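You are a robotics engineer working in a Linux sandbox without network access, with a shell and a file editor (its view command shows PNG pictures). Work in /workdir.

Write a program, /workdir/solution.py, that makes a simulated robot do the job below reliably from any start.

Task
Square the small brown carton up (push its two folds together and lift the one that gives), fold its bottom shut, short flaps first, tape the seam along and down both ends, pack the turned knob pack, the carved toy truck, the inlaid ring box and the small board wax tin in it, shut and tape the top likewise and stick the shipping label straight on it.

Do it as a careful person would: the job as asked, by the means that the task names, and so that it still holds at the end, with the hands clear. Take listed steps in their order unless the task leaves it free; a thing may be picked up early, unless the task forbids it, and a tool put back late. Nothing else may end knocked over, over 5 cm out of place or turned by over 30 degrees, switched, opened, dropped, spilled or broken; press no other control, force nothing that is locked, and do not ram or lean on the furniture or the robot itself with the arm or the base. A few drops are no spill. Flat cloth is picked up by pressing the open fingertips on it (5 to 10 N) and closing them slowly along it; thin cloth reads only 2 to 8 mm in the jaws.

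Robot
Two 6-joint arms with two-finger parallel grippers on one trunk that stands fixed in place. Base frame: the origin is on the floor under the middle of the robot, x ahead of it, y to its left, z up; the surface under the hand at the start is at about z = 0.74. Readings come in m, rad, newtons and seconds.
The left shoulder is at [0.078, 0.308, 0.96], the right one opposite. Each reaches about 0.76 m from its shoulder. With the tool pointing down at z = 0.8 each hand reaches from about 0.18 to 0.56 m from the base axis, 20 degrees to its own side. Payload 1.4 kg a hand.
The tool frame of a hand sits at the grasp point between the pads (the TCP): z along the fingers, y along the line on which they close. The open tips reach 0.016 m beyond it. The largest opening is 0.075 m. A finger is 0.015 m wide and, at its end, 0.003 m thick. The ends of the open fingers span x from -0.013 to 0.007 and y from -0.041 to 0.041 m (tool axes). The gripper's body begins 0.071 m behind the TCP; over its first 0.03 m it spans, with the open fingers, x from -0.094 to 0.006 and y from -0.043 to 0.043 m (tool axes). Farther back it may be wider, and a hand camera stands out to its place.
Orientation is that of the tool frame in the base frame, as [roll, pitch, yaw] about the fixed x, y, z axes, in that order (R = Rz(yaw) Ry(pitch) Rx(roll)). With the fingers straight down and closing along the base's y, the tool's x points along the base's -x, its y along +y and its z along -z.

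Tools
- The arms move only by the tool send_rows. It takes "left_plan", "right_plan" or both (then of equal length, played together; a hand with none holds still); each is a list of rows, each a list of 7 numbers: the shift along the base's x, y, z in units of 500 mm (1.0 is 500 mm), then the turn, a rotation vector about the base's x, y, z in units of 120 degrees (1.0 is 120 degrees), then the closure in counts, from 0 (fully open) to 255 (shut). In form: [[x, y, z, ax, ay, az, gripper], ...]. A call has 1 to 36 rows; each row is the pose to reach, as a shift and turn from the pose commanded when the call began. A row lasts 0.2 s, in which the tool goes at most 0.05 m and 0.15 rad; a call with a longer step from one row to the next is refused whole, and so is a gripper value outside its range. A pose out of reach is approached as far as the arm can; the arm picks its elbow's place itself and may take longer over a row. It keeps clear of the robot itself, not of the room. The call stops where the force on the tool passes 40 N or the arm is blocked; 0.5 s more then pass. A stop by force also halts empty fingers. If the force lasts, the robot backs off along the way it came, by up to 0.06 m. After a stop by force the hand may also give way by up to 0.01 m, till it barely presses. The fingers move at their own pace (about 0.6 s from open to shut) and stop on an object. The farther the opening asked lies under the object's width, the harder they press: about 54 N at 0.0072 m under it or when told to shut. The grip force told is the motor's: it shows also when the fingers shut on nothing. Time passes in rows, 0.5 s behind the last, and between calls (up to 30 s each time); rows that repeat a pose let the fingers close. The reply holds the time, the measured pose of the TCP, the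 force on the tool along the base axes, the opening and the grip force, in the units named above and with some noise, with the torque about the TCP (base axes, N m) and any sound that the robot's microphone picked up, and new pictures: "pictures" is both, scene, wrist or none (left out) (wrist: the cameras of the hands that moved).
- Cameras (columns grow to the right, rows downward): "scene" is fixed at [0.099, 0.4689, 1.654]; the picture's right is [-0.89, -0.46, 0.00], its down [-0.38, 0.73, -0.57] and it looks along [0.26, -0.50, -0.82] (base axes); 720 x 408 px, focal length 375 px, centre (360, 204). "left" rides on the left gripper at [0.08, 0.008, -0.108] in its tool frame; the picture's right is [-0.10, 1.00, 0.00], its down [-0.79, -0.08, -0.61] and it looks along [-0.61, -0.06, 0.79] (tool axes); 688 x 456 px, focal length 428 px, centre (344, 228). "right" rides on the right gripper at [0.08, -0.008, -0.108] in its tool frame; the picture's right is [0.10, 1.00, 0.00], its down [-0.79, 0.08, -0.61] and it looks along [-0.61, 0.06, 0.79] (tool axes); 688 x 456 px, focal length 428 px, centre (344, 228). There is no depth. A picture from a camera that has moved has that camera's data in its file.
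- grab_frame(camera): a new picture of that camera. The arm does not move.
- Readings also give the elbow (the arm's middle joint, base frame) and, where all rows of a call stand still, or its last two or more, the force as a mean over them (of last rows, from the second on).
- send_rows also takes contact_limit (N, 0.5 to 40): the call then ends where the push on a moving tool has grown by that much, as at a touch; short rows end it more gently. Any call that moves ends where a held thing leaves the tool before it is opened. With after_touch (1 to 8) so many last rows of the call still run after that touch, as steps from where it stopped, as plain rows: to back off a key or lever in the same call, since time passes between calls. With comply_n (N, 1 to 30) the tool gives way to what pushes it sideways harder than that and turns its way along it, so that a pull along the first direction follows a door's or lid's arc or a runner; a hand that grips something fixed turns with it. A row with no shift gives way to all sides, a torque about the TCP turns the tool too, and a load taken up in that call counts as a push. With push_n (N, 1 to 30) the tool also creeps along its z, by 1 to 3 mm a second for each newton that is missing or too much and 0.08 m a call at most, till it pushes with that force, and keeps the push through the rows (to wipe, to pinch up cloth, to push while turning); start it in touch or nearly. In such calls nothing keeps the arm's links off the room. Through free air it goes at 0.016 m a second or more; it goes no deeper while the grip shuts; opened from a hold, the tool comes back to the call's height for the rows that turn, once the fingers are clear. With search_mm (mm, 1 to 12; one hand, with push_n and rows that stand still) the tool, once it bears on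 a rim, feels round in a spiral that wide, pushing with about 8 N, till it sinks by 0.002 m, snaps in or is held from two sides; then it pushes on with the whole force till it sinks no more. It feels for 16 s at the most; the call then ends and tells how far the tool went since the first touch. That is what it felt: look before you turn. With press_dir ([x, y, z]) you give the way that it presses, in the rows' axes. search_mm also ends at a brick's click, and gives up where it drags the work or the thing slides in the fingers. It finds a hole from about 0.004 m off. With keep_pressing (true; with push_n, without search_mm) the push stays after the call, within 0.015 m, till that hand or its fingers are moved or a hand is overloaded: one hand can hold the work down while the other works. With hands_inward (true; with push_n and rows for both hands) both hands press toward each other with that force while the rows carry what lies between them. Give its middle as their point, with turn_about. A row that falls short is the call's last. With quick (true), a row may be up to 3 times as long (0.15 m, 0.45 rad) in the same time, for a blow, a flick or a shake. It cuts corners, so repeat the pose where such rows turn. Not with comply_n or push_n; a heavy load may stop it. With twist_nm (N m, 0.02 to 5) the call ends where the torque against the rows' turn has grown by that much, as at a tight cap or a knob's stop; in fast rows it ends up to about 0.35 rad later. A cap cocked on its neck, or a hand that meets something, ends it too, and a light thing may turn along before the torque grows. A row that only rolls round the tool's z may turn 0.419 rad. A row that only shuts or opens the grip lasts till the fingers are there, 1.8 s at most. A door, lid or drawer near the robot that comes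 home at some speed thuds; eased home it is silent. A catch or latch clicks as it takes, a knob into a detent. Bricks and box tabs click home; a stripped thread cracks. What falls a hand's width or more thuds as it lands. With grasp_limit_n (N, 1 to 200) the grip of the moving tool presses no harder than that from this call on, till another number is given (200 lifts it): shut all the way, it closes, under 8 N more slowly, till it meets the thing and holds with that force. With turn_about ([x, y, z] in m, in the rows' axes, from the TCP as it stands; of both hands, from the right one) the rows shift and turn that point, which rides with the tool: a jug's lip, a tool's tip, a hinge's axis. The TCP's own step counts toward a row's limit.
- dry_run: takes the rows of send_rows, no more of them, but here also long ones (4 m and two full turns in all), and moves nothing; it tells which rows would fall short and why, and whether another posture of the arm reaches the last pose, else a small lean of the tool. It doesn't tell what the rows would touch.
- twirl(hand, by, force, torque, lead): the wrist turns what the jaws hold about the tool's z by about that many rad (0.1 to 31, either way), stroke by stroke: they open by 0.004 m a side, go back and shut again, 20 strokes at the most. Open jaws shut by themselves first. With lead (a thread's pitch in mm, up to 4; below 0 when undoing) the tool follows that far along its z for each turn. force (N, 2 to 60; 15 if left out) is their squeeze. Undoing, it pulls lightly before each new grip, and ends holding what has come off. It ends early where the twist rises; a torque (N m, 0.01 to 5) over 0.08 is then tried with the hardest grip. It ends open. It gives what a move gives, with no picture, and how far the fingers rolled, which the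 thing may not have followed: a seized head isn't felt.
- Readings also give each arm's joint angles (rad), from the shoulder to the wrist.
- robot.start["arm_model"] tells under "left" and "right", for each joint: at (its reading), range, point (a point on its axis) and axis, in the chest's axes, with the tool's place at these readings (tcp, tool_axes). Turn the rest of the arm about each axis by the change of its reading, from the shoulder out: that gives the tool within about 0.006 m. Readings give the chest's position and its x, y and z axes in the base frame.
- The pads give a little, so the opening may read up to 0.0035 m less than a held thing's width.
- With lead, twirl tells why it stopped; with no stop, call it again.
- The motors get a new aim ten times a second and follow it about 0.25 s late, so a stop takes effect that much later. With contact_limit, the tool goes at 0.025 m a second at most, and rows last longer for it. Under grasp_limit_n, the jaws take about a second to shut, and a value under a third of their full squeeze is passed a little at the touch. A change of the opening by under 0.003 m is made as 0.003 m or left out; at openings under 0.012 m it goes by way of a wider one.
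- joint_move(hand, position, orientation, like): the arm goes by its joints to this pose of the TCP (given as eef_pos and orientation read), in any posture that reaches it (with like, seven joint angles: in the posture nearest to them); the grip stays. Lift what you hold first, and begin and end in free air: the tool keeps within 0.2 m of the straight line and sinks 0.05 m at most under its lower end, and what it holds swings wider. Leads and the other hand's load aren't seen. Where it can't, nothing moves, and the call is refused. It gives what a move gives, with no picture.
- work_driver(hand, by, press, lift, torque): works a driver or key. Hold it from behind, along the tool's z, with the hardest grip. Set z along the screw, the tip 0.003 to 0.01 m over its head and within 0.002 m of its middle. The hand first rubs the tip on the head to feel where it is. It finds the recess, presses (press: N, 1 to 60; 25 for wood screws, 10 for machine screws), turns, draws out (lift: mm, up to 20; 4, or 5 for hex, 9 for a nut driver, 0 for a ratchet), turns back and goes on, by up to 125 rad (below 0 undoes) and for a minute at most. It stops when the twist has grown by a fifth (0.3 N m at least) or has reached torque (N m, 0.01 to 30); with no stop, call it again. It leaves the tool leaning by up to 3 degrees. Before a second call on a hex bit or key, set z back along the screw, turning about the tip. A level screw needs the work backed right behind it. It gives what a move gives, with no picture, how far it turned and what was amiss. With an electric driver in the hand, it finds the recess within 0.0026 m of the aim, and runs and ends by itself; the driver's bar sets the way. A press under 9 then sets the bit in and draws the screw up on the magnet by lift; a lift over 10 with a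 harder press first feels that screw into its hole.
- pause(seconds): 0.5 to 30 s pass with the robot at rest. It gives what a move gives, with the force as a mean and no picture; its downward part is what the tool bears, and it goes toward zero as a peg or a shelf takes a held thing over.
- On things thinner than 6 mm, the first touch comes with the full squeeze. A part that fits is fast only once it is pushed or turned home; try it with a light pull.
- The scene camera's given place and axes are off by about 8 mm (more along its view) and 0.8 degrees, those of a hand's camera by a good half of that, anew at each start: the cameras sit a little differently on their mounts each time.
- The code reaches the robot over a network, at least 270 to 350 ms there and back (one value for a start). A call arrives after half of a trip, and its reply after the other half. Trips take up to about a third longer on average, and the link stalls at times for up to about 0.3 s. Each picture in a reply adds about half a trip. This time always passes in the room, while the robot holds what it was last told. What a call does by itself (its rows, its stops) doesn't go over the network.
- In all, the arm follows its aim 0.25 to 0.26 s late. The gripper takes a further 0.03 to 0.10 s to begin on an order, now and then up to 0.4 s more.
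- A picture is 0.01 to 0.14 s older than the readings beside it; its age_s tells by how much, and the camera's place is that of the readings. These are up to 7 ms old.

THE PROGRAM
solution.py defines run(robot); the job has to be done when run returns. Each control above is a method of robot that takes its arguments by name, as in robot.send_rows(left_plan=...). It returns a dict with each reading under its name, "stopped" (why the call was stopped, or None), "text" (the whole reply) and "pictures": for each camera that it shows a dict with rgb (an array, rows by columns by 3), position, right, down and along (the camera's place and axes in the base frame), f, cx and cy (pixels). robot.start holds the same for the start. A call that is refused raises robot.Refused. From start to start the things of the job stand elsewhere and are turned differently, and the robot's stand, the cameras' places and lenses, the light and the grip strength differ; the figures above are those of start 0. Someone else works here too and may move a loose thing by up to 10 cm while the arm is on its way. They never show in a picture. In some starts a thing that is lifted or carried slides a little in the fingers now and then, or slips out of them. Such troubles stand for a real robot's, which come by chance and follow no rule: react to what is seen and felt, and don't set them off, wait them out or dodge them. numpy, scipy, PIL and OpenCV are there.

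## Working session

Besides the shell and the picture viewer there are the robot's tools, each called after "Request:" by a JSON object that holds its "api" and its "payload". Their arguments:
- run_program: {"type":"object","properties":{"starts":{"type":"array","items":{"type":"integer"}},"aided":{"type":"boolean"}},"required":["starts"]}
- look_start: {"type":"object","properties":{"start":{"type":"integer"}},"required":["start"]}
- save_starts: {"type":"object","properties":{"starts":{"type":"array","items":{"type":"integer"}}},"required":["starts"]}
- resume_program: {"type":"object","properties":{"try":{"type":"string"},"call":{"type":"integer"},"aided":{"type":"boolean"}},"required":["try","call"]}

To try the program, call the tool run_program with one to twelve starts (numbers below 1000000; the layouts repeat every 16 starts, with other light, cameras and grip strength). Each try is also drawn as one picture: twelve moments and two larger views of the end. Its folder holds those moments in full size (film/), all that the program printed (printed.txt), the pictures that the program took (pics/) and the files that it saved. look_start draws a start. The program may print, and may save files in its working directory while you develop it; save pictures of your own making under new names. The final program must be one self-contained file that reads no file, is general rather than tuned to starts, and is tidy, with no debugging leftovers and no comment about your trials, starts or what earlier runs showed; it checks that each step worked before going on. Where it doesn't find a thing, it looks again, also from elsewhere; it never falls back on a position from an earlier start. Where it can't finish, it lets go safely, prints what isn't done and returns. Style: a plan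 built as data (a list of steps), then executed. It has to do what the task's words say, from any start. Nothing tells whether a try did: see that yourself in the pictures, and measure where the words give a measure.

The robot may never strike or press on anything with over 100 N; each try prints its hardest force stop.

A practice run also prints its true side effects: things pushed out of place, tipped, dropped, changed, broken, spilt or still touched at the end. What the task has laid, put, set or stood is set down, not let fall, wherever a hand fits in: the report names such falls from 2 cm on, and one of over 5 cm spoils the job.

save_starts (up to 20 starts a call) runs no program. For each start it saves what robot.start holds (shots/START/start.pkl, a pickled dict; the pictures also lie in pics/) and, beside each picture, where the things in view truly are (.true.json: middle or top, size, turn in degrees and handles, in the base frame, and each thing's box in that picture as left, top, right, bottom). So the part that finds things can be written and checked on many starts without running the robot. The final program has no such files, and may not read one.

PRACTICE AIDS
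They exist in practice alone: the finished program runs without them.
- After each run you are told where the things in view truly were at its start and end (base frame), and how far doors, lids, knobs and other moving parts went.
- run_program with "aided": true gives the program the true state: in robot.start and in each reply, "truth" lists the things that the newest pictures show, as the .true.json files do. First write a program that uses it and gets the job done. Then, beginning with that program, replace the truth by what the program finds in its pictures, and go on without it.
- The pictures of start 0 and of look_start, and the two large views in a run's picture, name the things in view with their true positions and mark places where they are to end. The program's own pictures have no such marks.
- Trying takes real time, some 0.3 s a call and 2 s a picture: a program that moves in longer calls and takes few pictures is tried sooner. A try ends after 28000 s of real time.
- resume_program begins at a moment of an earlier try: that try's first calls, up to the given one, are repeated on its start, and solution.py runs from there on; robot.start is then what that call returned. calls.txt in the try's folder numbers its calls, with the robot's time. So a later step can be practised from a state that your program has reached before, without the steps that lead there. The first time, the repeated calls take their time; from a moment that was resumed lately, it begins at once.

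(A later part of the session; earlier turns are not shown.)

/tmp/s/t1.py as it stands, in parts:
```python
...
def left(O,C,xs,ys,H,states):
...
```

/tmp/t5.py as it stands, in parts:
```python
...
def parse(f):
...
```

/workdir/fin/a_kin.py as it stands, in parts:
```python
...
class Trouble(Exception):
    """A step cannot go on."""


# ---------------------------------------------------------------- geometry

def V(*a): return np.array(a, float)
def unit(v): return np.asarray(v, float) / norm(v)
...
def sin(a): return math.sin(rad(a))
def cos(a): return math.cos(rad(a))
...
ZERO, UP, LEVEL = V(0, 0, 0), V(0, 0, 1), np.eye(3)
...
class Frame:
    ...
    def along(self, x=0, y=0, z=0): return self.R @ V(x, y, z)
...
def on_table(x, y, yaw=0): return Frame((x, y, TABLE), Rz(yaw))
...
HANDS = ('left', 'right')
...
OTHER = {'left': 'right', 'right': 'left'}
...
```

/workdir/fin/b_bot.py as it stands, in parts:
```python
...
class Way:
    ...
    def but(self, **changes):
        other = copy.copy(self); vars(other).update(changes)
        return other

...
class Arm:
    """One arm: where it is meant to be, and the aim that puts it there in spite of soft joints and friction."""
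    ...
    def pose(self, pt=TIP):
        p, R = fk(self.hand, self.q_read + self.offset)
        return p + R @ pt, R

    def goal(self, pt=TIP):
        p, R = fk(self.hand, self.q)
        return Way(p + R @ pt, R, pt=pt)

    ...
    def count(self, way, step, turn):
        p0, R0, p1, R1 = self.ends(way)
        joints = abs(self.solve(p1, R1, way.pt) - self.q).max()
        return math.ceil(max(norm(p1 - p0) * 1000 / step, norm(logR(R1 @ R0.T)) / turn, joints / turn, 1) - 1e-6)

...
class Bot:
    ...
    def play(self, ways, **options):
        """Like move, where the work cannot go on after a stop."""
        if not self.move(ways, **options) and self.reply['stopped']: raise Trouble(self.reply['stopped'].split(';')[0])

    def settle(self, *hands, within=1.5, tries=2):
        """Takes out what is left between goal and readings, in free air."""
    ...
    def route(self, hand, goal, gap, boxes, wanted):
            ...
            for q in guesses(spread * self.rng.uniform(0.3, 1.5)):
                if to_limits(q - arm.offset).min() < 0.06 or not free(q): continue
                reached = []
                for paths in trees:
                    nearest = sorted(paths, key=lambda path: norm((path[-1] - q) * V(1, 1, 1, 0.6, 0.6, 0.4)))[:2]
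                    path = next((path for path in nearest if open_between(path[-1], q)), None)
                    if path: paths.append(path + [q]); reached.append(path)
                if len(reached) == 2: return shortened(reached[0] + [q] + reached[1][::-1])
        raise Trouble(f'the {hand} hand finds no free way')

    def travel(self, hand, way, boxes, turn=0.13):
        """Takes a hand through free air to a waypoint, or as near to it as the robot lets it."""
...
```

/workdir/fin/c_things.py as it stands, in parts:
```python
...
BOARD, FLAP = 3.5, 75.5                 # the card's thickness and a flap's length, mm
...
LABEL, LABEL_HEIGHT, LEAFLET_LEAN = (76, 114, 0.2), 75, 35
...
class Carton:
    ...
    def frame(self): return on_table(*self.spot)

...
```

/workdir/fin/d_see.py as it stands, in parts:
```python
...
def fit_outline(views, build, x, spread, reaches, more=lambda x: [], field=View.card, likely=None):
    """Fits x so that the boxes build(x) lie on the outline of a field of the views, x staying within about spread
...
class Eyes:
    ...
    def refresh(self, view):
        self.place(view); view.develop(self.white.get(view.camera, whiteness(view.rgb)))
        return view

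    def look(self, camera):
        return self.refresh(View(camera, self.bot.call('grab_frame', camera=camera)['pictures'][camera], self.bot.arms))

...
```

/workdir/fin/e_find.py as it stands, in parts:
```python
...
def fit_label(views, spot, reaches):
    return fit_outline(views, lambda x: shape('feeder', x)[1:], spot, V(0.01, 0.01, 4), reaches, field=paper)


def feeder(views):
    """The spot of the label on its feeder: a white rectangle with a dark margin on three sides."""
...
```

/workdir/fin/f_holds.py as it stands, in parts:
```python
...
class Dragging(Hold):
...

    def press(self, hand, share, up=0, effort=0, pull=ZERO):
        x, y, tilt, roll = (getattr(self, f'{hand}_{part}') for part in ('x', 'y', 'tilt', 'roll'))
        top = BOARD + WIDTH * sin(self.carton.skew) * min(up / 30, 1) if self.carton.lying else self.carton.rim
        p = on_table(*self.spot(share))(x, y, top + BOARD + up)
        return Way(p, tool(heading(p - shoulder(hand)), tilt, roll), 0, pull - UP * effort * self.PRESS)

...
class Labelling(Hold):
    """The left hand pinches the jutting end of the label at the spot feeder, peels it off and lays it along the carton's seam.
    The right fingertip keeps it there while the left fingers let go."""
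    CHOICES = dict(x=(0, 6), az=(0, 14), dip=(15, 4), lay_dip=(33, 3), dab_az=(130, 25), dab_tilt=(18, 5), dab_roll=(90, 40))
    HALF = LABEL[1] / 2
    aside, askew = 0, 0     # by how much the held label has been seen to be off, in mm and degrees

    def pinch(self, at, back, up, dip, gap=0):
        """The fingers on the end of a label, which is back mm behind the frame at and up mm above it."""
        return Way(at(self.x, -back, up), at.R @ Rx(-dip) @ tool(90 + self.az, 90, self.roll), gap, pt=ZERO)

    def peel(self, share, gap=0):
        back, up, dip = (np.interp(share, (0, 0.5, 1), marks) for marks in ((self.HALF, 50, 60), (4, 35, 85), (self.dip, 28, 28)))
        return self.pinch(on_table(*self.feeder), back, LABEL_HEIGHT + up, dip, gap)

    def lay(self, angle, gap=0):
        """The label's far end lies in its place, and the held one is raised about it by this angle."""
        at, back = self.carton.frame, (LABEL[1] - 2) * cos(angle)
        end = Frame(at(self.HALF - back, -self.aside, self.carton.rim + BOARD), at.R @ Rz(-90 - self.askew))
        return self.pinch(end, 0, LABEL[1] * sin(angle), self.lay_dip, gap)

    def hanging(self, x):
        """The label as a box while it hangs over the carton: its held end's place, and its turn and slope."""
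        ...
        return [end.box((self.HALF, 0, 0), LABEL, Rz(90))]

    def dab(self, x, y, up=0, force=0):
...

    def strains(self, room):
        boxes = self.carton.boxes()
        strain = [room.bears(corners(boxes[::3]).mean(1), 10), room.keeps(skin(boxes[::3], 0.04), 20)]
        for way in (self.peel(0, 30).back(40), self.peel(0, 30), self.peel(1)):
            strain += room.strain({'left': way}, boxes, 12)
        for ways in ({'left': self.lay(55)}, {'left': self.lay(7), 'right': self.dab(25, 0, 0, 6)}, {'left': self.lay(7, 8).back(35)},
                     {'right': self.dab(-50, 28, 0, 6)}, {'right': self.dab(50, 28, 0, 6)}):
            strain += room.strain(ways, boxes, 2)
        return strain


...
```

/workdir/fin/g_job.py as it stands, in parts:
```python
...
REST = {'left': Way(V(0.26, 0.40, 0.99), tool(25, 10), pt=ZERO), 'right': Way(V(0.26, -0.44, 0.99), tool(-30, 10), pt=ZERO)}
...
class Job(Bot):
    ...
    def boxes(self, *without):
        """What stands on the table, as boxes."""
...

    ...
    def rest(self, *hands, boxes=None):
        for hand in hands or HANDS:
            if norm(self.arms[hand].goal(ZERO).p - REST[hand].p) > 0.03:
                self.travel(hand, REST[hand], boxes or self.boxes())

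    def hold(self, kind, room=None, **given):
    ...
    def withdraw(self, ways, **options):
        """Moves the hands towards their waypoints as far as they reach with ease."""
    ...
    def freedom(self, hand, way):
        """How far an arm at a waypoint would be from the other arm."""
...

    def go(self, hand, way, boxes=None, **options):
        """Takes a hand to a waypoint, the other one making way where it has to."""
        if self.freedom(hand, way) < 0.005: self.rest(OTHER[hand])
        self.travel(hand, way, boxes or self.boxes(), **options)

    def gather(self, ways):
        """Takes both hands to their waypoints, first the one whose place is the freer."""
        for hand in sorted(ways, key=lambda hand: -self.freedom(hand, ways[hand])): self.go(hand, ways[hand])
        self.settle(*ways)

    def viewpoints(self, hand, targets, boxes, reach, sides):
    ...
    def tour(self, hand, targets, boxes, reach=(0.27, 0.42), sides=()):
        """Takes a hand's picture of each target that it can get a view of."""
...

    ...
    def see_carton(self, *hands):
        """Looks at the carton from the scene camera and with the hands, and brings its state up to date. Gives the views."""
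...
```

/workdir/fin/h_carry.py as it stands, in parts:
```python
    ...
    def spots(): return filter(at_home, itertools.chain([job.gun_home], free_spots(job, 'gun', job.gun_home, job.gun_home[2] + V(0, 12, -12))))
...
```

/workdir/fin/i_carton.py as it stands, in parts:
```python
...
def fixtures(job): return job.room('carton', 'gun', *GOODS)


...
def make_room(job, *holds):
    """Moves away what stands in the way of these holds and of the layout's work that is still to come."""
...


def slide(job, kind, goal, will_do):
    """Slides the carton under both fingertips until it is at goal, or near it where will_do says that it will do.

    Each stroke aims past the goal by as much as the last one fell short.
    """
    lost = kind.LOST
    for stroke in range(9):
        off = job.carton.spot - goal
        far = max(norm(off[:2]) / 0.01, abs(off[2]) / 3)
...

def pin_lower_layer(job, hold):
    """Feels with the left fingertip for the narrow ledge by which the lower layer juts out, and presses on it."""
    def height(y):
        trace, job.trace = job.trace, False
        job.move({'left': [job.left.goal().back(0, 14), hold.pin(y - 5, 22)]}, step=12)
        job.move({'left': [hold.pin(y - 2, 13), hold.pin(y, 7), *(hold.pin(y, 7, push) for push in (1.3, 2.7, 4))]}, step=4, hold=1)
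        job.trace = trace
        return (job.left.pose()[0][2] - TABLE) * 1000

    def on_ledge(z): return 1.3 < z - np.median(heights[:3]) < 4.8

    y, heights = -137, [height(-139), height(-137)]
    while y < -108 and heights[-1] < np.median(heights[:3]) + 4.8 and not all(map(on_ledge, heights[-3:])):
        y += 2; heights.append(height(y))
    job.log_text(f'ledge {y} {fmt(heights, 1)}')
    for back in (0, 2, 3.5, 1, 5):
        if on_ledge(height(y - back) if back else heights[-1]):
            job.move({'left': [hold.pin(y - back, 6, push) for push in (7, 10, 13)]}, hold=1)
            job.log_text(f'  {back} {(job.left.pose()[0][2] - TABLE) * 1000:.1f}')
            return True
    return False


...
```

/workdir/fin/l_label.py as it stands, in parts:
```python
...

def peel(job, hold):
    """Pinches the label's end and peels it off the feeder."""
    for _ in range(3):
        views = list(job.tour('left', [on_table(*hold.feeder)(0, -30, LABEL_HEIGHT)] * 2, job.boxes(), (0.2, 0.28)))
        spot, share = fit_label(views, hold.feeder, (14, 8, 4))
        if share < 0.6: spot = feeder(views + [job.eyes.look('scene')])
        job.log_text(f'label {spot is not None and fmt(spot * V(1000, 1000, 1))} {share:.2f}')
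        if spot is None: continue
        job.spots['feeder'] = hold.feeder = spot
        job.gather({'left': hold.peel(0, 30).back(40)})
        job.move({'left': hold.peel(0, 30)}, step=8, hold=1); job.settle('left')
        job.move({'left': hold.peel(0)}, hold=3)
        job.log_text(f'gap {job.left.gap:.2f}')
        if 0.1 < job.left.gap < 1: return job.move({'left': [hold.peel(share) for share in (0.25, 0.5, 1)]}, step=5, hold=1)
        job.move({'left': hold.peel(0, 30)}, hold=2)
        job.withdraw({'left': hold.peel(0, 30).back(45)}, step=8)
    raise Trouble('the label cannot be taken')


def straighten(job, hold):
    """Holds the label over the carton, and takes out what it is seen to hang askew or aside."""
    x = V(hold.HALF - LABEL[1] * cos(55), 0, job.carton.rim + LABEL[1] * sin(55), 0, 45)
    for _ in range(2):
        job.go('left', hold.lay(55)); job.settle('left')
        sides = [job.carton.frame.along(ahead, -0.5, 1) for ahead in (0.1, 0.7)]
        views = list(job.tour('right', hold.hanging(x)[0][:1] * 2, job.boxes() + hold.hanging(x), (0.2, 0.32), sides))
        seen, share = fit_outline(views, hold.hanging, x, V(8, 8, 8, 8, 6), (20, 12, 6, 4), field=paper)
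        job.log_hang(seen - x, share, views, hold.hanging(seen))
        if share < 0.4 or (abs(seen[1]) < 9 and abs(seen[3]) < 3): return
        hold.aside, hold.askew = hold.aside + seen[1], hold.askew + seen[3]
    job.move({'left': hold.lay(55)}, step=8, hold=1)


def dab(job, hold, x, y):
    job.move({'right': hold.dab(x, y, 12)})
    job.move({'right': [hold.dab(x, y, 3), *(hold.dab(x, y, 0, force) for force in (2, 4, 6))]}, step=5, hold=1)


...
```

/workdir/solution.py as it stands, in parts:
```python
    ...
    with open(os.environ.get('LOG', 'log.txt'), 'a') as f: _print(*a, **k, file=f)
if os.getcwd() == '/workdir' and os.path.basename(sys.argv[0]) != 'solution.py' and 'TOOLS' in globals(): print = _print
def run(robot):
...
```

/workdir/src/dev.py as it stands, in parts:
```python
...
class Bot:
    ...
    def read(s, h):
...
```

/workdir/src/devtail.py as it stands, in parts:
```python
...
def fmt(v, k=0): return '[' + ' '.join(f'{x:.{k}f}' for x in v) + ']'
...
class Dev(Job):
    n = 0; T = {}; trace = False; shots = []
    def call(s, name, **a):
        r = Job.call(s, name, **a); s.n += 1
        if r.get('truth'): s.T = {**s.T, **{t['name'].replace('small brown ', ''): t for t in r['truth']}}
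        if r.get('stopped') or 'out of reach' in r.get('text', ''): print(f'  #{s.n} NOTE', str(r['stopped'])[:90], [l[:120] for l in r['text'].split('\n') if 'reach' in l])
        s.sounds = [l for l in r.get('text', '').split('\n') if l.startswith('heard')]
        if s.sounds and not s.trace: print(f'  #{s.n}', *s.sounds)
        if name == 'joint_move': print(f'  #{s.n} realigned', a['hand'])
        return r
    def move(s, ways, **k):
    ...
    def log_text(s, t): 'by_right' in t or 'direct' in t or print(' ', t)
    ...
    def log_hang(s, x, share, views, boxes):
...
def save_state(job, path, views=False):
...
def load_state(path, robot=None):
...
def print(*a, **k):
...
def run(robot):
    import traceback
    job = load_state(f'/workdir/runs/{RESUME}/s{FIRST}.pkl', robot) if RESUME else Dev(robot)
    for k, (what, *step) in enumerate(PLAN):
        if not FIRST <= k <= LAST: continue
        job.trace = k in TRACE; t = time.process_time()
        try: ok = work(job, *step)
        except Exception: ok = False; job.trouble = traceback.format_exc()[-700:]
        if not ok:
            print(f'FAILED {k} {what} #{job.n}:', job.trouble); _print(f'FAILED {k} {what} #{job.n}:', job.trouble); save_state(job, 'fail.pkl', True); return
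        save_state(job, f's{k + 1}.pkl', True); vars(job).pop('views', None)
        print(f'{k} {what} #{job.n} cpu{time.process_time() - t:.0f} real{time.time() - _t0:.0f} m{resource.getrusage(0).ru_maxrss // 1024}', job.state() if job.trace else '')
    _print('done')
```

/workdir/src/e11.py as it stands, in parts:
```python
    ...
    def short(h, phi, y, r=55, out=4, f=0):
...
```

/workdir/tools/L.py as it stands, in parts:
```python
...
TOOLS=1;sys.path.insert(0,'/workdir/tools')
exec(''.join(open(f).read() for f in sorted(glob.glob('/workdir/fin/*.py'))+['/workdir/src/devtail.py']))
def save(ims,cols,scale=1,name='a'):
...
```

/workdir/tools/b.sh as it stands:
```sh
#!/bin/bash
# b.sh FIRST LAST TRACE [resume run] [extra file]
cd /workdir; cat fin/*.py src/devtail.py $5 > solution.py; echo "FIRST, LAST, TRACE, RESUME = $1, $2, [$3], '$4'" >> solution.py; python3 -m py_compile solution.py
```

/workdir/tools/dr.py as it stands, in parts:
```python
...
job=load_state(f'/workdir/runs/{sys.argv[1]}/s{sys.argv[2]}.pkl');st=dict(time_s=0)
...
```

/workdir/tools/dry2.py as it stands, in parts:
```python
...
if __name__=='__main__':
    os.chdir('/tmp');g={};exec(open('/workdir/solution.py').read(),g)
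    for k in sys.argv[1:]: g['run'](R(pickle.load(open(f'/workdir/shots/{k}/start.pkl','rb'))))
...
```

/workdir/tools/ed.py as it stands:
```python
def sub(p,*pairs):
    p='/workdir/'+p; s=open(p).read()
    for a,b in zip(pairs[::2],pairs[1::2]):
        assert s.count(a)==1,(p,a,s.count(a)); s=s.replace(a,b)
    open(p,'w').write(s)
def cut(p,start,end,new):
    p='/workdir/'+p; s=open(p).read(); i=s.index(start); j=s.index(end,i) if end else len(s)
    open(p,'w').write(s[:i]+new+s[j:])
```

View /workdir/pics/a.png

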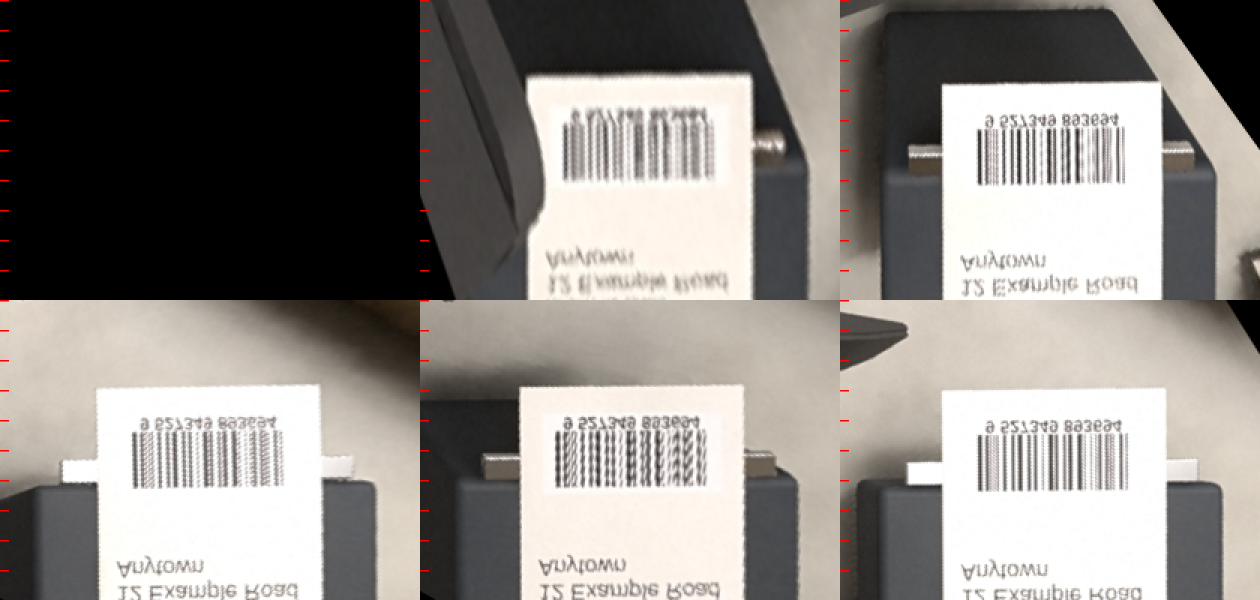

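```bash
cd /workdir; cat > /tmp/e4.py <<'E'
exec(open('/workdir/tools/ed.py').read())
sub('fin/a_kin.py','''    """A step cannot go on."""
''','''    """A step cannot go on."""


class NoWay(Trouble):
    """A hand's way is barred; it has not moved."""
''')
sub('fin/b_bot.py',"raise Trouble(f'the {hand} hand finds no free way')","raise NoWay(f'the {hand} hand finds no free way')")
sub('fin/g_job.py','''        for hand in hands or HANDS:
            if norm(self.arms[hand].goal(ZERO).p - REST[hand].p) > 0.03:
                self.travel(hand, REST[hand], boxes or self.boxes())
''','''        """Takes hands to their resting places; where the way of one is barred, the other one first."""
        def back(hand):
            if norm(self.arms[hand].goal(ZERO).p - REST[hand].p) > 0.03: self.travel(hand, REST[hand], boxes or self.boxes())

        for hand in hands or HANDS:
            try:
                back(hand)
            except NoWay:
                back(OTHER[hand])
                back(hand)
''','''        if self.freedom(hand, way) < 0.005: self.rest(OTHER[hand])
        self.travel(hand, way, boxes or self.boxes(), **options)
''','''        if self.freedom(hand, way) > 0.005:
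            with contextlib.suppress(NoWay): return self.travel(hand, way, boxes or self.boxes(), **options)
        self.rest(OTHER[hand])
        self.travel(hand, way, boxes or self.boxes(), **options)
''','''        """Takes both hands to their waypoints, first the one whose place is the freer."""
        for hand in sorted(ways, key=lambda hand: -self.freedom(hand, ways[hand])): self.go(hand, ways[hand])
        self.settle(*ways)
''','''        """Takes the hands to their waypoints, first the one whose place is the freer, or else the other one."""
        order = sorted(ways, key=lambda hand: -self.freedom(hand, ways[hand]))
        try:
            self.go(order[0], ways[order[0]])
            for hand in order[1:]: self.travel(hand, ways[hand], self.boxes())
        except NoWay:
            self.rest()
            for hand in order[::-1]: self.travel(hand, ways[hand], self.boxes())
        self.settle(*ways)
''')
cut('fin/i_carton.py','def slide(job','def pin_lower_layer','''def stroke(job, hold):
    """Presses both fingertips on the carton, and draws them along with the pull that its friction takes."""
    job.gather({hand: hold.press(hand, 0, 30) for hand in HANDS})
    job.play({hand: [hold.press(hand, 0, 8), hold.press(hand, 0, 0, 1)] for hand in HANDS}, step=5, hold=2)
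    felt = {hand: np.clip((arm.pose()[0] - arm.goal().p)[2] * 1000, -4, 6) for hand, arm in job.arms.items()}
    def press(hand, share, effort, pull=ZERO): return hold.press(hand, share, effort=effort, pull=pull, higher=felt[hand])

    shares, ways = np.linspace(0, hold.part, 9), {hand: [] for hand in HANDS}
    for hand, (last, share) in itertools.product(HANDS, zip(shares, shares[1:])):
        step = hold.press(hand, share).p - hold.press(hand, last).p
        ways[hand].append(press(hand, share, 1, hold.PULL * step / (norm(step) + 0.0002)))
    job.play(ways, step=8, hold=2)
    for _ in range(3):
        misses = {hand: (hold.press(hand, hold.part).p - arm.pose()[0]) * V(1, 1, 0) for hand, arm in job.arms.items()}
        job.log_text(str([fmt(m[:2] * 1000) for m in misses.values()]))
        if not 0.005 < max(map(norm, misses.values())) < 0.025: break
        ways = {hand: [press(hand, hold.part, 0, ways[hand][-1].F + 130 * miss)] for hand, miss in misses.items()}
        job.play(ways, hold=2)
    job.play({hand: press(hand, hold.part, 0.7).but(p=arm.pose()[0]) for hand, arm in job.arms.items()})
    job.withdraw({hand: arm.goal().back(0, 40) for hand, arm in job.arms.items()})
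    job.carton = job.carton.but(spot=hold.spot(hold.part))
    job.see_carton()


def slide(job, kind, goal, will_do):
    """Slides the carton under both fingertips until it is at goal, or near it where will_do says that it will do.

    Each stroke aims past the goal by as much as the last one fell short.
    """
    lost = kind.LOST
    for strokes in range(9):
        off = job.carton.spot - goal
        far = max(norm(off[:2]) / 0.01, abs(off[2]) / 3)
        if far < 1 + strokes // 4 or (far < 3.3 and will_do(job)): return
        aim = goal - np.sign(off) * np.minimum(lost, 3 * abs(off))
        make_room(job, job.hold(kind, fixtures(job), goal=aim))
        hold = job.hold(kind, goal=aim)
        stroke(job, hold)
        lost = np.clip((job.carton.spot - hold.spot(hold.part)) * np.sign(off), 0, V(0.012, 0.012, 14))
    raise Trouble('the carton does not slide into place')


''')
sub('fin/f_holds.py','def press(self, hand, share, up=0, effort=0, pull=ZERO):','def press(self, hand, share, up=0, effort=0, pull=ZERO, higher=0):',
'(x, y, top + BOARD + up)','(x, y, top + BOARD + up + higher)',
'''    def peel(self, share, gap=0):
        back, up, dip = (np.interp(share, (0, 0.5, 1), marks) for marks in ((self.HALF, 50, 60), (4, 35, 85), (self.dip, 28, 28)))
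''','''    def peel(self, share, gap=0):
        path = (self.HALF - self.deeper, 50 - self.deeper, 60), (10, 38, 85), (self.dip, 28, 28)
        back, up, dip = (np.interp(share, (0, 0.5, 1), marks) for marks in path)
''','''    aside, askew = 0, 0     # by how much the held label has been seen to be off, in mm and degrees
''','''    aside, askew = 0, 0     # by how much the held label has been seen to be off, in mm and degrees
    deeper = 0              # how much farther in than usual it is pinched, mm
''','self.peel(0, 30).back(40), self.peel(0, 30), self.peel(1)','self.peel(0, 36).back(40), self.peel(0, 36), self.peel(1)')
cut('fin/l_label.py','def peel(job','def dab(job','''def peel(job, hold):
    """Pinches the label's end and peels it off the feeder."""
    for hold.deeper in (0, 3, -3, 6):
        views = list(job.tour('left', [on_table(*hold.feeder)(0, -10, LABEL_HEIGHT)] * 2, job.boxes(), (0.23, 0.3)))
        spot, share = fit_label(views, hold.feeder, (14, 8, 4))
        if share < 0.6: spot = feeder(views + [job.eyes.look('scene')])
        job.log_text(f'label {spot is not None and fmt(spot * V(1000, 1000, 1))} {share:.2f}')
        if spot is None: continue
        job.spots['feeder'] = hold.feeder = spot
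        job.gather({'left': hold.peel(0, 36).back(40)})
        job.move({'left': hold.peel(0, 36)}, step=8, hold=1); job.settle('left')
        job.move({'left': hold.peel(0)}, hold=3)
        job.log_text(f'gap {job.left.gap:.2f}')
        if 0.05 < job.left.gap < 1: return job.move({'left': [hold.peel(share) for share in (0.25, 0.5, 1)]}, step=5, hold=1)
        job.move({'left': hold.peel(0, 36)}, hold=2)
        job.withdraw({'left': hold.peel(0, 36).back(45)}, step=8)
    raise Trouble('the label cannot be taken')


def straighten(job, hold):
    """Holds the label over the carton, and takes out what it is seen to hang askew or aside."""
    x = V(hold.HALF - LABEL[1] * cos(55), 0, job.carton.rim + LABEL[1] * sin(55), 0, 45)
    for _ in range(2):
        job.go('left', hold.lay(55)); job.settle('left')
        sides = [job.carton.frame.along(ahead, -0.5, 1) for ahead in (0.1, 0.7)]
        views = list(job.tour('right', hold.hanging(x)[0][:1] * 2, job.boxes() + hold.hanging(x), (0.2, 0.32), sides))
        seen, share = fit_outline(views, hold.hanging, x, V(8, 8, 8, 8, 6), (20, 12, 6, 4), field=paper)
        job.log_hang(seen - x, share, views, hold.hanging(seen))
        if share < 0.4 and job.left.gap < 0.15: raise Trouble('the label is not in the fingers')
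        if share < 0.4 or (abs(seen[1]) < 9 and abs(seen[3]) < 3): return
        hold.aside, hold.askew = hold.aside + seen[1], hold.askew + seen[3]
    job.move({'left': hold.lay(55)}, step=8, hold=1)


''')
sub('src/devtail.py',"        if name == 'joint_move'","        s.gaps = s.gaps + [f'{a.gap:.1f}' for a in s.arms.values() if a.opening == 0 and a.gap < 1 and a.hand == 'left']\n        if name == 'joint_move'",
"shots = []\n","shots = []; gaps = []\n",
"        save_state(job, f's{k + 1}.pkl', True)","        if k in (5, 17, 18): print('  gaps', {g: job.gaps.count(g) for g in sorted(set(job.gaps))})\n        job.gaps = []\n        save_state(job, f's{k + 1}.pkl', True)")
E
python3 /tmp/e4.py; grep -n "def fit_outline" -B22 -A32 fin/d_see.py; grep -h "hang" runs/09[6-9]*/log.txt runs/100*/log.txt; grep -il "moved\|someone" runs/*/printed.txt | head; cat tools/dr.py /tmp/d3.py | cut -c1-250
```

```text
124-    a, b, far_a, far_b = (ray_hits(view.p, view.ray(uv + n * k), boxes) for k in (0.15, -0.15, 4, -4))
125-    good = (a != b) & (far_a == a) & (far_b == b) & ((X - view.p) @ view.R[:, 2] > 0.03)
126-    n[a] *= -1
127-    return marks[good], n[good]
128-
129-
130-def seek(view, field, uv, n, reach, width=3):
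131-    """How far along n the field steps down from 1 to 0, whether it does, and whether it is known there."""
132-    k = np.arange(-reach - width, reach + width + 1); m = 2 * reach + 1
133-    profile = view.sample(field, uv[:, None] + n[:, None] * k[:, None])
134-    drop = sum(profile[:, width - j:width - j + m] - profile[:, width + j:width + j + m] for j in range(1, width + 1)) / width
135-    known = np.isfinite(drop[:, reach]); drop = np.nan_to_num(drop, nan=-1)
136-    i = np.argmax(drop - 0.3 * np.abs(k[width:-width]) / reach, 1).clip(1, m - 2)
137-    a, b, c = (drop[np.arange(len(uv)), i + j] for j in (-1, 0, 1))
138-    return i - reach + np.clip(0.5 * (c - a) / np.maximum(2 * b - a - c, 1e-3), -1, 1), (b > 0.45) & (np.minimum(a, c) > 0), known
139-
140-
141-def softened(misses):
142-    """Misses made smaller the larger they are, so that a few wild ones do not lead a fit."""
143-    return np.sign(misses) * np.sqrt(np.log1p(np.square(misses)))
144-
145-
146:def fit_outline(views, build, x, spread, reaches, more=lambda x: [], field=View.card, likely=None):
147-    """Fits x so that the boxes build(x) lie on the outline of a field of the views, x staying within about spread
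148-    of where it is likely.
149-
150-    Gives x, and the share of the visible outline that then fits.
151-    """
152-    start, fields = x if likely is None else likely, [field(v) for v in views]
153-    for reach in reaches:
154-        boxes = build(x); C = corners(boxes); found = []; seen = fitting = 0
155-        for view, values in zip(views, fields):
156-            marks, n = outline(view, boxes)
157-            if not len(marks): continue
158-            uv = view.px(on_edges(C, marks))
159-            mm = view.f / norm(view.p - C.mean((0, 1))) / 1000
160-            d, good, known = seek(view, values, uv, n, max(3, int(reach * mm)))
161-            found.append((view, marks[good], n[good], (uv + n * d[:, None])[good]))
162-            seen += known.sum(); fitting += (good & (abs(d) < max(2, 3 * mm))).sum()
163-
164-        def misses(x):
165-            C = corners(build(x))
166-            pixels = np.concatenate([((v.px(on_edges(C, m)) - uv) * n).sum(1) for v, m, n, uv in found] + [more(x)])
167-            return np.r_[0.4 * softened(pixels / max(1, reach / 8)), (x - start) / spread]
168-
169-        fit = least_squares(misses, x, max_nfev=6, x_scale=spread)
170-        x = fit.x
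171-    build(x)
172-    return x, fitting / max(seen, 1)
173-
174-
175-GRID = np.stack(np.meshgrid(np.arange(0.05, 0.85, 0.004), np.arange(-0.8, 0.5, 0.004), [TABLE], indexing='ij'), -1)[:, :, 0]
176-
177-
178-def laid_on(view, field, X):
  hang [0.4 6.9 5.8 0.9 -2.4] 0.77 1.0
  hang [-1.8 -1.1 1.6 -2.5 -3.3] 0.61 -1.0
  hang [3.9 1.3 4.1 0.8 -0.5] 0.89 0.0
  hang [2.1 5.1 -3.7 -2.1 -0.8] 0.77 -1.0
  hang [-0.5 -0.5 1.4 -0.2 -3.3] 0.73 1.0
  hang [0.9 3.7 4.8 0.1 -3.8] 0.79 0.0
  hang [-3.6 2.4 -5.6 1.1 -2.6] 0.82 1.0
  hang [0.0 0.0 0.0 0.0 0.0] 0.00 0.0
  hang [6.6 -0.8 9.5 0.8 0.0] 0.70 1.0
  hang [4.1 3.2 -0.9 1.1 -1.6] 0.73 1.0
  hang [3.0 2.0 4.6 -0.6 -1.9] 0.87 0.0
  hang [1.8 -1.1 1.9 0.6 -1.5] 0.76 0.0
  hang [2.6 3.0 1.1 0.6 0.7] 0.70 1.0
  hang [-1.4 -1.1 3.1 -0.4 -2.3] 0.79 -1.0
  hang [7.1 -5.3 -1.4 1.3 0.2] 0.90 1.0
# dry run of steps FIRST..LAST from a saved state, with an ideal robot
exec(open('/workdir/tools/L.py').read());import dry2
job=load_state(f'/workdir/runs/{sys.argv[1]}/s{sys.argv[2]}.pkl');st=dict(time_s=0)
for h,a in job.arms.items(): st.update({h+'_eef_pos':a.sent[0],h+'_orientation':Rotation.from_matrix(a.sent[1]).as_euler('xyz'),h+'_finger_gap':0.0026})
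job.robot=dry2.R(st);job.reply=st;job.see_carton=lambda *a,**k:(setattr(job,'doubts',[]),[])[1];job.eyes.look=lambda c:None;job.spot_of=lambda name,*a:job.spots[name];T1=Arm.take;Arm.take=lambda s,r:(T1(s,r),setattr(s,'gap',25))[0];job.settle=lambda 
if not hasattr(job.layout,'choices'): job.layout.choices=None
if len(sys.argv)>4: exec(open(sys.argv[4]).read())
for k,(what,step,*args) in enumerate(PLAN):
    if int(sys.argv[2])<=k<=int(sys.argv[3]): step(job,*args);print(k,what,round(job.reply['time_s']))
exec(open('/tmp/d1.py').read())
pin_lower_layer=lambda *a:True
cb=carry_by_flap
def carry_by_flap(job,hold):
    T=Arm.take;Arm.take=lambda s,r:(T1(s,r),setattr(s,'gap',2.6))[0];cb(job,hold);Arm.take=T
job.log_hold=lambda h:None
```

```bash
cd /workdir; cat > /tmp/e5.py <<'E'
exec(open('/workdir/tools/ed.py').read())
sub('fin/l_label.py','''        if share < 0.4 and job.left.gap < 0.15: raise Trouble('the label is not in the fingers')
''','','''        if 0.05 < job.left.gap < 1: return job.move({'left': [hold.peel(share) for share in (0.25, 0.5, 1)]}, step=5, hold=1)
        job.move({'left': hold.peel(0, 36)}, hold=2)
        job.withdraw({'left': hold.peel(0, 36).back(45)}, step=8)
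''','''        if 0.05 < job.left.gap < 1:
            job.move({'left': [hold.peel(share) for share in (0.25, 0.5, 1)]}, step=5, hold=1)
            job.go('left', hold.lay(55))
            if job.left.gap > 0.15 or fit_label([job.eyes.look('scene')], spot, (8, 4))[1] < 0.6: return
        else:
            job.move({'left': hold.peel(0, 36)}, hold=2)
            job.withdraw({'left': hold.peel(0, 36).back(45)}, step=8)
''')
E
python3 /tmp/e5.py; python3 - <<'E'
exec(open('/workdir/tools/L.py').read())
for s in (45,47,49,50,52,53,55,56,57,59):
    o=[]
    for st in (16,19):
        j=load_state(f'/workdir/runs/100_start{s}/s{st}.pkl');v=[j.eyes.refresh(v) for v in j.views if v.camera=='scene'][-1:]
        o.append(fit_label(v,j.spots['feeder'],(8,4))[1])
    print(s,fmt(o,2),end='; ')
E
cat /tmp/d1.py; python3 tools/dr.py 100_start56 2 3 /tmp/d3.py 2>&1 | tail -12 | cut -c1-200; cat > /tmp/d5.py <<'E'
job.tour=lambda *a,**k:[];fit_label=lambda v,s,r:(s,0.9);Arm.take=lambda s,r:(T1(s,r),setattr(s,'gap',0.3))[0];fit_outline=lambda v,b,x,*a,**k:(x,0.9)
E
python3 tools/dr.py 100_start59 17 17 /tmp/d5.py 2>&1 | tail -5 | cut -c1-200
```

```text
45 [0.00 0.00]; 47 [0.00 0.00]; 49 [0.70 0.00]; 50 [0.96 0.00]; 52 [0.83 0.00]; 53 [0.95 0.00]; 55 [1.00 0.00]; 56 [0.98 0.00]; 57 [0.91 0.00]; 59 [0.74 0.00]; job.log_fold=lambda *a:None;job.log_tape=lambda *a:None
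H=Bot.call
def hc(s,name,**a):
    r=H(s,name,**a);s.heard+='rip rip';return r
Bot.call=hc
up_and_over=lambda *a:None;Taping.miss=lambda s,a:V(0,0,-5);tape_contrast=lambda *a:1
  toy  #39 0.1 l0[376 135 69][373 180 69]
  knob #50 0.3 l20[481 71 -154][473 220 -109]
  wax  #61 0.0 l0[297 -25 -152][433 120 -107]
  ['[5 -33]', '[10 -14]']
2 square the carton up 118
3 stand it bottom up 142
  Labelling -8 -37 18 32 133 20 91 | 1.5
  label [547 -7 -74] 0.90
  gap 0.30
  hang [0.0 0.0 0.0 0.0 0.0] 0.90 59.0
17 stick the label on 52
```

```bash
cd /workdir; cat > tools/clean.py <<'E'
# builds the final solution.py from fin/: drops the dev hooks and puts each statement on its own line
import ast, glob, re, sys
src = ''.join(open(f).read() for f in sorted(glob.glob('/workdir/fin/*.py')))
lines = [l for l in src.split('\n') if not re.match(r'\s*((job|self)\.log\w*\(|trace, job\.trace =|job\.trace =)', l)]
src = '\n'.join(lines)
while True:
    lines = src.split('\n'); edits = {}
    for node in ast.walk(ast.parse(src)):
        for field in ('body', 'orelse'):
            body = getattr(node, field, None)
            if not isinstance(body, list) or not body: continue
            first = body[0]; head = lines[first.lineno - 1].encode()[:first.col_offset].decode()
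            for a, b in zip(body, body[1:]):
                if a.end_lineno != b.lineno: continue
                if head.strip():
                    l = lines[first.lineno - 1]; pad = ' ' * (len(l) - len(l.lstrip()) + 4)
                    edits.setdefault(first.lineno, head.rstrip() + '\n' + pad + l[len(head):])
                else:
                    l = lines[b.lineno - 1]
                    edits.setdefault(b.lineno, l[:a.end_col_offset] + '\n' + head + l[b.col_offset:])
                break
    if not edits: break
    src = '\n'.join(edits.get(k + 1, l) for k, l in enumerate(lines))
src = re.sub(r'\n+(# -{20,} .*)\n+', r'\n\n\n\1\n\n', src)
assert not re.search(r'\bfmt\b|\.log_|\.trace|job\.n\b|open\(|pickle', src)
compile(src, 'solution.py', 'exec')
open(sys.argv[1] if len(sys.argv) > 1 else '/workdir/solution.py', 'w').write(src)
print(len(src.split('\n')), 'lines, longest', max(map(len, src.split('\n'))), '; over 140:', sum(len(l) > 140 for l in src.split('\n')))
E
python3 tools/clean.py /tmp/clean.py; python3 -m pyflakes /tmp/clean.py 2>&1 | head; grep -n "#" /tmp/clean.py | grep -v "# ----" | cut -c1-170 | head -70
```

```text
2384 lines, longest 171 ; over 140: 23
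python3.13: No module named pyflakes
107:TIP = V(-0.002, 0, 0.016)                       # the end of the shut fingers, in the tool frame
109:STIFF = V(65, 65, 65, 12, 10, 10)               # N m per rad by which a joint trails its aim
110:DRAG = V(4.5, 10, 8.5, 7.5, 6, 7) / 1000        # rad by which friction holds a joint back
113:HULL = np.array([(x, side * y, z, r) for x, y, z, r in (      # the hand as the robot sees it when it keeps clear of itself
255:    adrift = False                      # whether the robot's command may differ from the one last sent
259:        self.offset = np.zeros(6)       # true joint angles less the readings
275:        self.load = None                # where a held weight acts, in the tool frame, and that weight
276:        self.held = np.zeros((0, 3))    # points on a held thing, in the tool frame
345:        self.near, self.sides = 0.35, (-0.6, 0.3)       # the table's near edge (x), and its right and left edges (y)
454:        trees = [[arm.q]], [[goal]]     # the free paths from each end
483:BOARD, FLAP = 3.5, 75.5                 # the card's thickness and a flap's length, mm
484:LENGTH, WIDTH, HEIGHT = 220, 150, 101   # the carton inside, mm
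487:ROLL, ROLLER = V(40, 8, 29), V(151, -52, 29)    # the tape roll's and the roller's middles in the gun's frame
488:GUN_GRIP = Frame((-0.055, -0.018, 0.025), tool(180, -12))       # the tool's place on the gun while it tapes
572:HUES = {    # range of hue in degrees, range of colour strength, and least brightness
853:LOOKS = {   # a thing's parts: their colour, and points on their skin in its frame
860:TIN_RIM = 0.013         # the grey rim that parts the tin's green top from its green side
1102:    MIDDLE, HALF = 75, V(160, 97)       # the x of what is pressed on, and its usable half sizes
1103:    PRESS, PULL = 7, 2.8                # N
1104:    LOST = V(0.004, 0.004, 3)           # by how much the carton usually falls short of a stroke
1170:    LAG = 30        # how far the lower end may trail behind, mm
1280:    LOW, END, PAUSE = 66, LENGTH / 2 + BOARD + 10, 52       # the roller: how far down the walls, x at the walls, x while the left hand shifts
1281:    CUT, GIVE = 20, 7       # the tipping that brings the blade to the wall; how far gun and fingers give under the roller's push, mm
1282:    ROLLER_AT, off = GUN_GRIP.local(ROLLER / 1000) / 1000, ZERO     # off: by how much the roller has been felt to stand off, mm
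1349:    aside, askew = 0, 0     # by how much the held label has been seen to be off, in mm and degrees
1350:    deeper = 0              # how much farther in than usual it is pinched, mm
1447:        self.carton, self.spots = None, {}      # spots: x, y and yaw of each thing that stands on the table
1448:        self.doubts = []                        # other states that the carton may be in, until it has been seen
1450:        self.missed = []                        # the hands and waypoints of grasps that came to nothing
1451:        self.holding = {}                       # by hand: the thing in it, the grip, and the spot that it was taken from
1625:JAWS = {'knob pack': 48, 'toy truck': 28, 'ring box': 52, 'wax tin': 56, 'gun': 23}     # a thing's width between the pads, mm
1626:GENTLE_SQUEEZE = 20     # N
1627:HOPELESS = 14           # an awkwardness at which a move is not tried
1628:WEIGHT = {'gun': (V(30, -5, 25), 4), **{name: (V(0, 0, 18), 1) for name in GOODS}}      # where its weight acts, and that weight
1821:CREASE_SETS = 7         # seconds for which a crease is held, so that it springs back less
2000:SHEARS = (0, 0.7, 1.4, 2.1, -1.5, -2.3, -3.1, -3.9, 0, 0.7, -0.7)       # N
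2135:# The hand only just fits into the carton, and the short flaps swing down to 40 mm above its floor, so the taller things go
2136:# in the middle. A slot gives the thing's x, y and z there, the hand's lean along and across the carton that keeps it off
2137:# the walls, where on the thing it is held (how far along and how high), and how far it sways out past its neighbours.
2140:BESIDE, INSIDE, OVER_FLAPS = 25, 65, 200    # mm above the floor
```

```bash
cd /workdir; cp -r fin bak/fin_1730; tools/b.sh 0 20 "2,3,6,7,8,9,10,11,12,15,17"
```

```text
(no output)
```

Request:
{"api": "run_program", "payload": {"starts": [67,61,72,70,75,69,65,62,64,58,60,71], "aided": true}}

```text
start 67: the program ran to its end; ended at 2622 s after 1102 calls; force stops 1, the hardest at 40 N; side effects: none; picture: runs/101_start67/film.png
truly, at the start (base frame, m): turned knob pack middle [0.52, 0.119, 0.758], turned -159.0 degrees; small brown carton inside top [0.262, -0.26, 0.818], turned -66.0 degrees; carved toy truck middle [0.278, -0.017, 0.759], turned 30.0 degrees; inlaid ring box middle [0.394, 0.002, 0.759], turned -19.0 degrees; small board wax tin middle [0.284, 0.165, 0.755], turned -17.0 degrees; shipping label middle [0.488, -0.011, 0.815], turned -88.0 degrees; small brown carton back wall middle [0.364, -0.378, 0.751], turned to 178.0 degrees (shut 90.0, open 0.0); small brown carton back top flap middle [0.445, -0.341, 0.751], turned to 0.0 degrees (shut 90.0, open 0.0); small brown carton left wall middle [0.288, -0.209, 0.748], turned to 2.0 degrees (shut 90.0, open 0.0); small brown carton front top flap middle [0.383, -0.205, 0.742], turned to 0.0 degrees (shut 90.0, open 0.0); small brown carton left top flap middle [0.365, -0.174,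 0.748], turned to 0.0 degrees (shut 90.0, open 0.0); small brown carton back bottom flap middle [0.283, -0.414, 0.751], turned to 0.0 degrees (shut 90.0, open 0.0); small brown carton front bottom flap middle [0.221, -0.278, 0.742], turned to 0.0 degrees (shut 90.0, open 0.0); small brown carton left bottom flap middle [0.21, -0.244, 0.748], turned to 0.0 degrees (shut 90.0, open 0.0); carton leaflet middle [0.665, -0.323, 0.873], turned -87.0 degrees; red tape gun middle [0.356, -0.57, 0.769], turned -21.0 degrees
truly, at the end (base frame, m): small brown carton middle [0.444, -0.176, 0.792], turned -57.0 degrees; shipping label middle [0.372, -0.212, 0.845], turned -141.0 degrees; small brown carton back top flap middle [0.35, -0.243, 0.843], turned to 90.1 degrees (shut 90.0, open 0.0); small brown carton back wall middle [0.318, -0.264, 0.792], turned to 91.7 degrees (shut 90.0, open 0.0); small brown carton right top flap middle [0.421, -0.282, 0.839], turned to 89.9 degrees (shut 90.0, open 0.0); red tape gun middle [0.356, -0.575, 0.769], turned -19.0 degrees; small brown carton right wall middle [0.443, -0.313, 0.792], turned to 88.3 degrees (shut 90.0, open 0.0); small brown carton front top flap middle [0.412, -0.197, 0.843], turned to 90.2 degrees (shut 90.0, open 0.0); small brown carton left top flap middle [0.341, -0.158, 0.839], turned to 89.9 degrees (shut 90.0, open 0.0); small brown carton left wall middle [0.319, -0.127, 0.792], turned to 88.3 degrees (shut 90.0, open 0.0)
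truly, parts that move: small brown carton back wall turns from 90 (shut) to 0 (open) degrees: 178 at the start, 48.1 to 178 on the way, 91.7 at the end; small brown carton back top flap turns from 90 (shut) to 0 (open) degrees: 0 at the start, -2.4 to 90.4 on the way, 90.1 at the end; small brown carton left wall turns from 90 (shut) to 0 (open) degrees: 2 at the start, 2 to 131.9 on the way, 88.3 at the end; small brown carton front top flap turns from 90 (shut) to 0 (open) degrees: 0 at the start, -15 to 90.3 on the way, 90.2 at the end; small brown carton left top flap turns from 90 (shut) to 0 (open) degrees: 0 at the start, -1.4 to 141.3 on the way, 89.9 at the end; small brown carton back bottom flap turns from 90 (shut) to 0 (open) degrees: 0 at the start, -8.5 to 90.4 on the way, 90 at the end; small brown carton front bottom flap turns from 90 (shut) to 0 (open) degrees: 0 at the start, -5.5 to 90.4 on the way, 90 at the end; small brown carton left bottom flap turns from 90 (shut) to 0 (open) degrees: 0 at the start, -7.3 to 152.9 on the way, 89.7 at the end
done

start 61: the program ran to its end; ended at 1780 s after 751 calls; force stops 0; side effects: none; picture: runs/101_start61/film.png
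truly, at the start (base frame, m): small brown carton middle [0.418, -0.194, 0.742], turned -73.0 degrees; turned knob pack middle [0.492, 0.197, 0.758], turned -53.0 degrees; small brown carton inside top [0.375, -0.207, 0.818], turned -73.0 degrees; carved toy truck middle [0.309, 0.204, 0.759], turned 162.0 degrees; inlaid ring box middle [0.356, 0.04, 0.759], turned 169.0 degrees; small board wax tin middle [0.272, 0.062, 0.755], turned 69.0 degrees; shipping label middle [0.509, 0.012, 0.815], turned -59.0 degrees; small brown carton left bottom flap middle [0.326, -0.185, 0.748], turned to 0.0 degrees (shut 90.0, open 0.0); small brown carton left wall middle [0.408, -0.161, 0.748], turned to 2.0 degrees (shut 90.0, open 0.0); small brown carton front bottom flap middle [0.333, -0.22, 0.742], turned to 0.0 degrees (shut 90.0, open 0.0); small brown carton left top flap middle [0.489, -0.136, 0.748], turned to 0.0 degrees (shut 90.0, open 0.0); small brown carton front top flap middle [0.503, -0.169, 0.742], turned to 0.0 degrees (shut 90.0, open 0.0); label feeder middle [0.531, 0.025, 0.777], turned -59.0 degrees; small brown carton back bottom flap middle [0.376, -0.364, 0.751], turned to 0.0 degrees (shut 90.0, open 0.0); small brown carton back wall middle [0.461, -0.338, 0.751], turned to 178.0 degrees (shut 90.0, open 0.0); small brown carton back top flap middle [0.546, -0.312, 0.751], turned to 0.0 degrees (shut 90.0, open 0.0)
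truly, at the end (base frame, m): small brown carton middle [0.456, -0.112, 0.792], turned -33.0 degrees; shipping label middle [0.414, -0.177, 0.845], turned -123.0 degrees; red tape gun middle [0.378, -0.578, 0.769], turned 8.0 degrees; small brown carton back wall middle [0.378, -0.244, 0.792], turned to 92.4 degrees (shut 90.0, open 0.0); small brown carton back top flap middle [0.399, -0.212, 0.843], turned to 90.1 degrees (shut 90.0, open 0.0); small brown carton right top flap middle [0.478, -0.219, 0.839], turned to 89.9 degrees (shut 90.0, open 0.0); small brown carton left top flap middle [0.356, -0.137, 0.839], turned to 90.8 degrees (shut 90.0, open 0.0); small brown carton back bottom flap middle [0.399, -0.212, 0.742], turned to 90.0 degrees (shut 90.0, open 0.0); small brown carton front top flap middle [0.436, -0.144, 0.843], turned to 90.2 degrees (shut 90.0, open 0.0); small brown carton right wall middle [0.511, -0.239, 0.792], turned to 87.6 degrees (shut 90.0, open 0.0); small brown carton left wall middle [0.323, -0.117, 0.792], turned to 87.6 degrees (shut 90.0, open 0.0)
truly, parts that move: small brown carton left bottom flap turns from 90 (shut) to 0 (open) degrees: 0 at the start, 0 to 155.8 on the way, 89.7 at the end; small brown carton left wall turns from 90 (shut) to 0 (open) degrees: 2 at the start, 2 to 133.2 on the way, 87.6 at the end; small brown carton front bottom flap turns from 90 (shut) to 0 (open) degrees: 0 at the start, -4.1 to 90.4 on the way, 90 at the end; small brown carton left top flap turns from 90 (shut) to 0 (open) degrees: 0 at the start, 0 to 150.6 on the way, 90.8 at the end; small brown carton front top flap turns from 90 (shut) to 0 (open) degrees: 0 at the start, -23.4 to 90.3 on the way, 90.2 at the end; small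 brown carton back bottom flap turns from 90 (shut) to 0 (open) degrees: 0 at the start, -9.2 to 90.4 on the way, 90 at the end; small brown carton back wall turns from 90 (shut) to 0 (open) degrees: 178 at the start, 46.8 to 178 on the way, 92.4 at the end; small brown carton back top flap turns from 90 (shut) to 0 (open) degrees: 0 at the start, -0.6 to 90.4 on the way, 90.1 at the end
done

start 72: the program ran to its end; ended at 2725 s after 1161 calls; force stops 1, the hardest at 40 N; side effects: none; picture: runs/101_start72/film.png
truly, at the start (base frame, m): small brown carton middle [0.482, -0.115, 0.742], turned -98.0 degrees; turned knob pack middle [0.491, 0.068, 0.758], turned -153.0 degrees; small brown carton inside top [0.437, -0.109, 0.818], turned -98.0 degrees; carved toy truck middle [0.386, 0.133, 0.759], turned -110.0 degrees; inlaid ring box middle [0.56, 0.164, 0.759], turned 139.0 degrees; small board wax tin middle [0.309, -0.029, 0.755], turned -174.0 degrees; shipping label middle [0.639, 0.031, 0.815], turned -102.0 degrees; small brown carton back bottom flap middle [0.373, -0.251, 0.751], turned to 0.0 degrees (shut 90.0, open 0.0); small brown carton front bottom flap middle [0.394, -0.103, 0.742], turned to 0.0 degrees (shut 90.0, open 0.0); small brown carton left bottom flap middle [0.402, -0.069, 0.748], turned to 0.0 degrees (shut 90.0, open 0.0); small brown carton back wall middle [0.461, -0.264, 0.751], turned to 178.0 degrees (shut 90.0, open 0.0); small brown carton left wall middle [0.486, -0.08, 0.748], turned to 2.0 degrees (shut 90.0, open 0.0); small brown carton back top flap middle [0.549, -0.276, 0.751], turned to 0.0 degrees (shut 90.0, open 0.0); small brown carton front top flap middle [0.569, -0.128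, 0.742], turned to 0.0 degrees (shut 90.0, open 0.0); small brown carton left top flap middle [0.57, -0.092, 0.748], turned to 0.0 degrees (shut 90.0, open 0.0); label feeder middle [0.665, 0.026, 0.777], turned -102.0 degrees
truly, at the end (base frame, m): small brown carton middle [0.472, -0.07, 0.792], turned -43.0 degrees; shipping label middle [0.423, -0.128, 0.845], turned -132.0 degrees; small brown carton back wall middle [0.372, -0.187, 0.792], turned to 92.4 degrees (shut 90.0, open 0.0); small brown carton back top flap middle [0.398, -0.159, 0.843], turned to 90.3 degrees (shut 90.0, open 0.0); small brown carton right top flap middle [0.475, -0.179, 0.839], turned to 90.0 degrees (shut 90.0, open 0.0); red tape gun middle [0.53, -0.546, 0.769], turned 24.0 degrees; small brown carton right wall middle [0.504, -0.204, 0.792], turned to 87.6 degrees (shut 90.0, open 0.0); small brown carton left top flap middle [0.369, -0.077, 0.839], turned to 90.6 degrees (shut 90.0, open 0.0); small brown carton front top flap middle [0.446, -0.098, 0.843], turned to 90.3 degrees (shut 90.0, open 0.0); small brown carton left wall middle [0.34, -0.052, 0.792], turned to 87.6 degrees (shut 90.0, open 0.0)
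truly, parts that move: small brown carton back bottom flap turns from 90 (shut) to 0 (open) degrees: 0 at the start, -8.9 to 90.4 on the way, 90 at the end; small brown carton front bottom flap turns from 90 (shut) to 0 (open) degrees: 0 at the start, -2.8 to 90.4 on the way, 90 at the end; small brown carton left bottom flap turns from 90 (shut) to 0 (open) degrees: 0 at the start, 0 to 153.3 on the way, 89.7 at the end; small brown carton back wall turns from 90 (shut) to 0 (open) degrees: 178 at the start, 45 to 178 on the way, 92.4 at the end; small brown carton left wall turns from 90 (shut) to 0 (open) degrees: 2 at the start, 2 to 135 on the way, 87.6 at the end; small brown carton back top flap turns from 90 (shut) to 0 (open) degrees: 0 at the start, 0 to 90.4 on the way, 90.3 at the end; small brown carton front top flap turns from 90 (shut) to 0 (open) degrees: 0 at the start, -10 to 90.4 on the way, 90.3 at the end; small brown carton left top flap turns from 90 (shut) to 0 (open) degrees: 0 at the start, 0 to 150.7 on the way, 90.6 at the end
done

start 70: the program ran to its end; ended at 2056 s after 852 calls; force stops 0; side effects: none; picture: runs/101_start70/film.png
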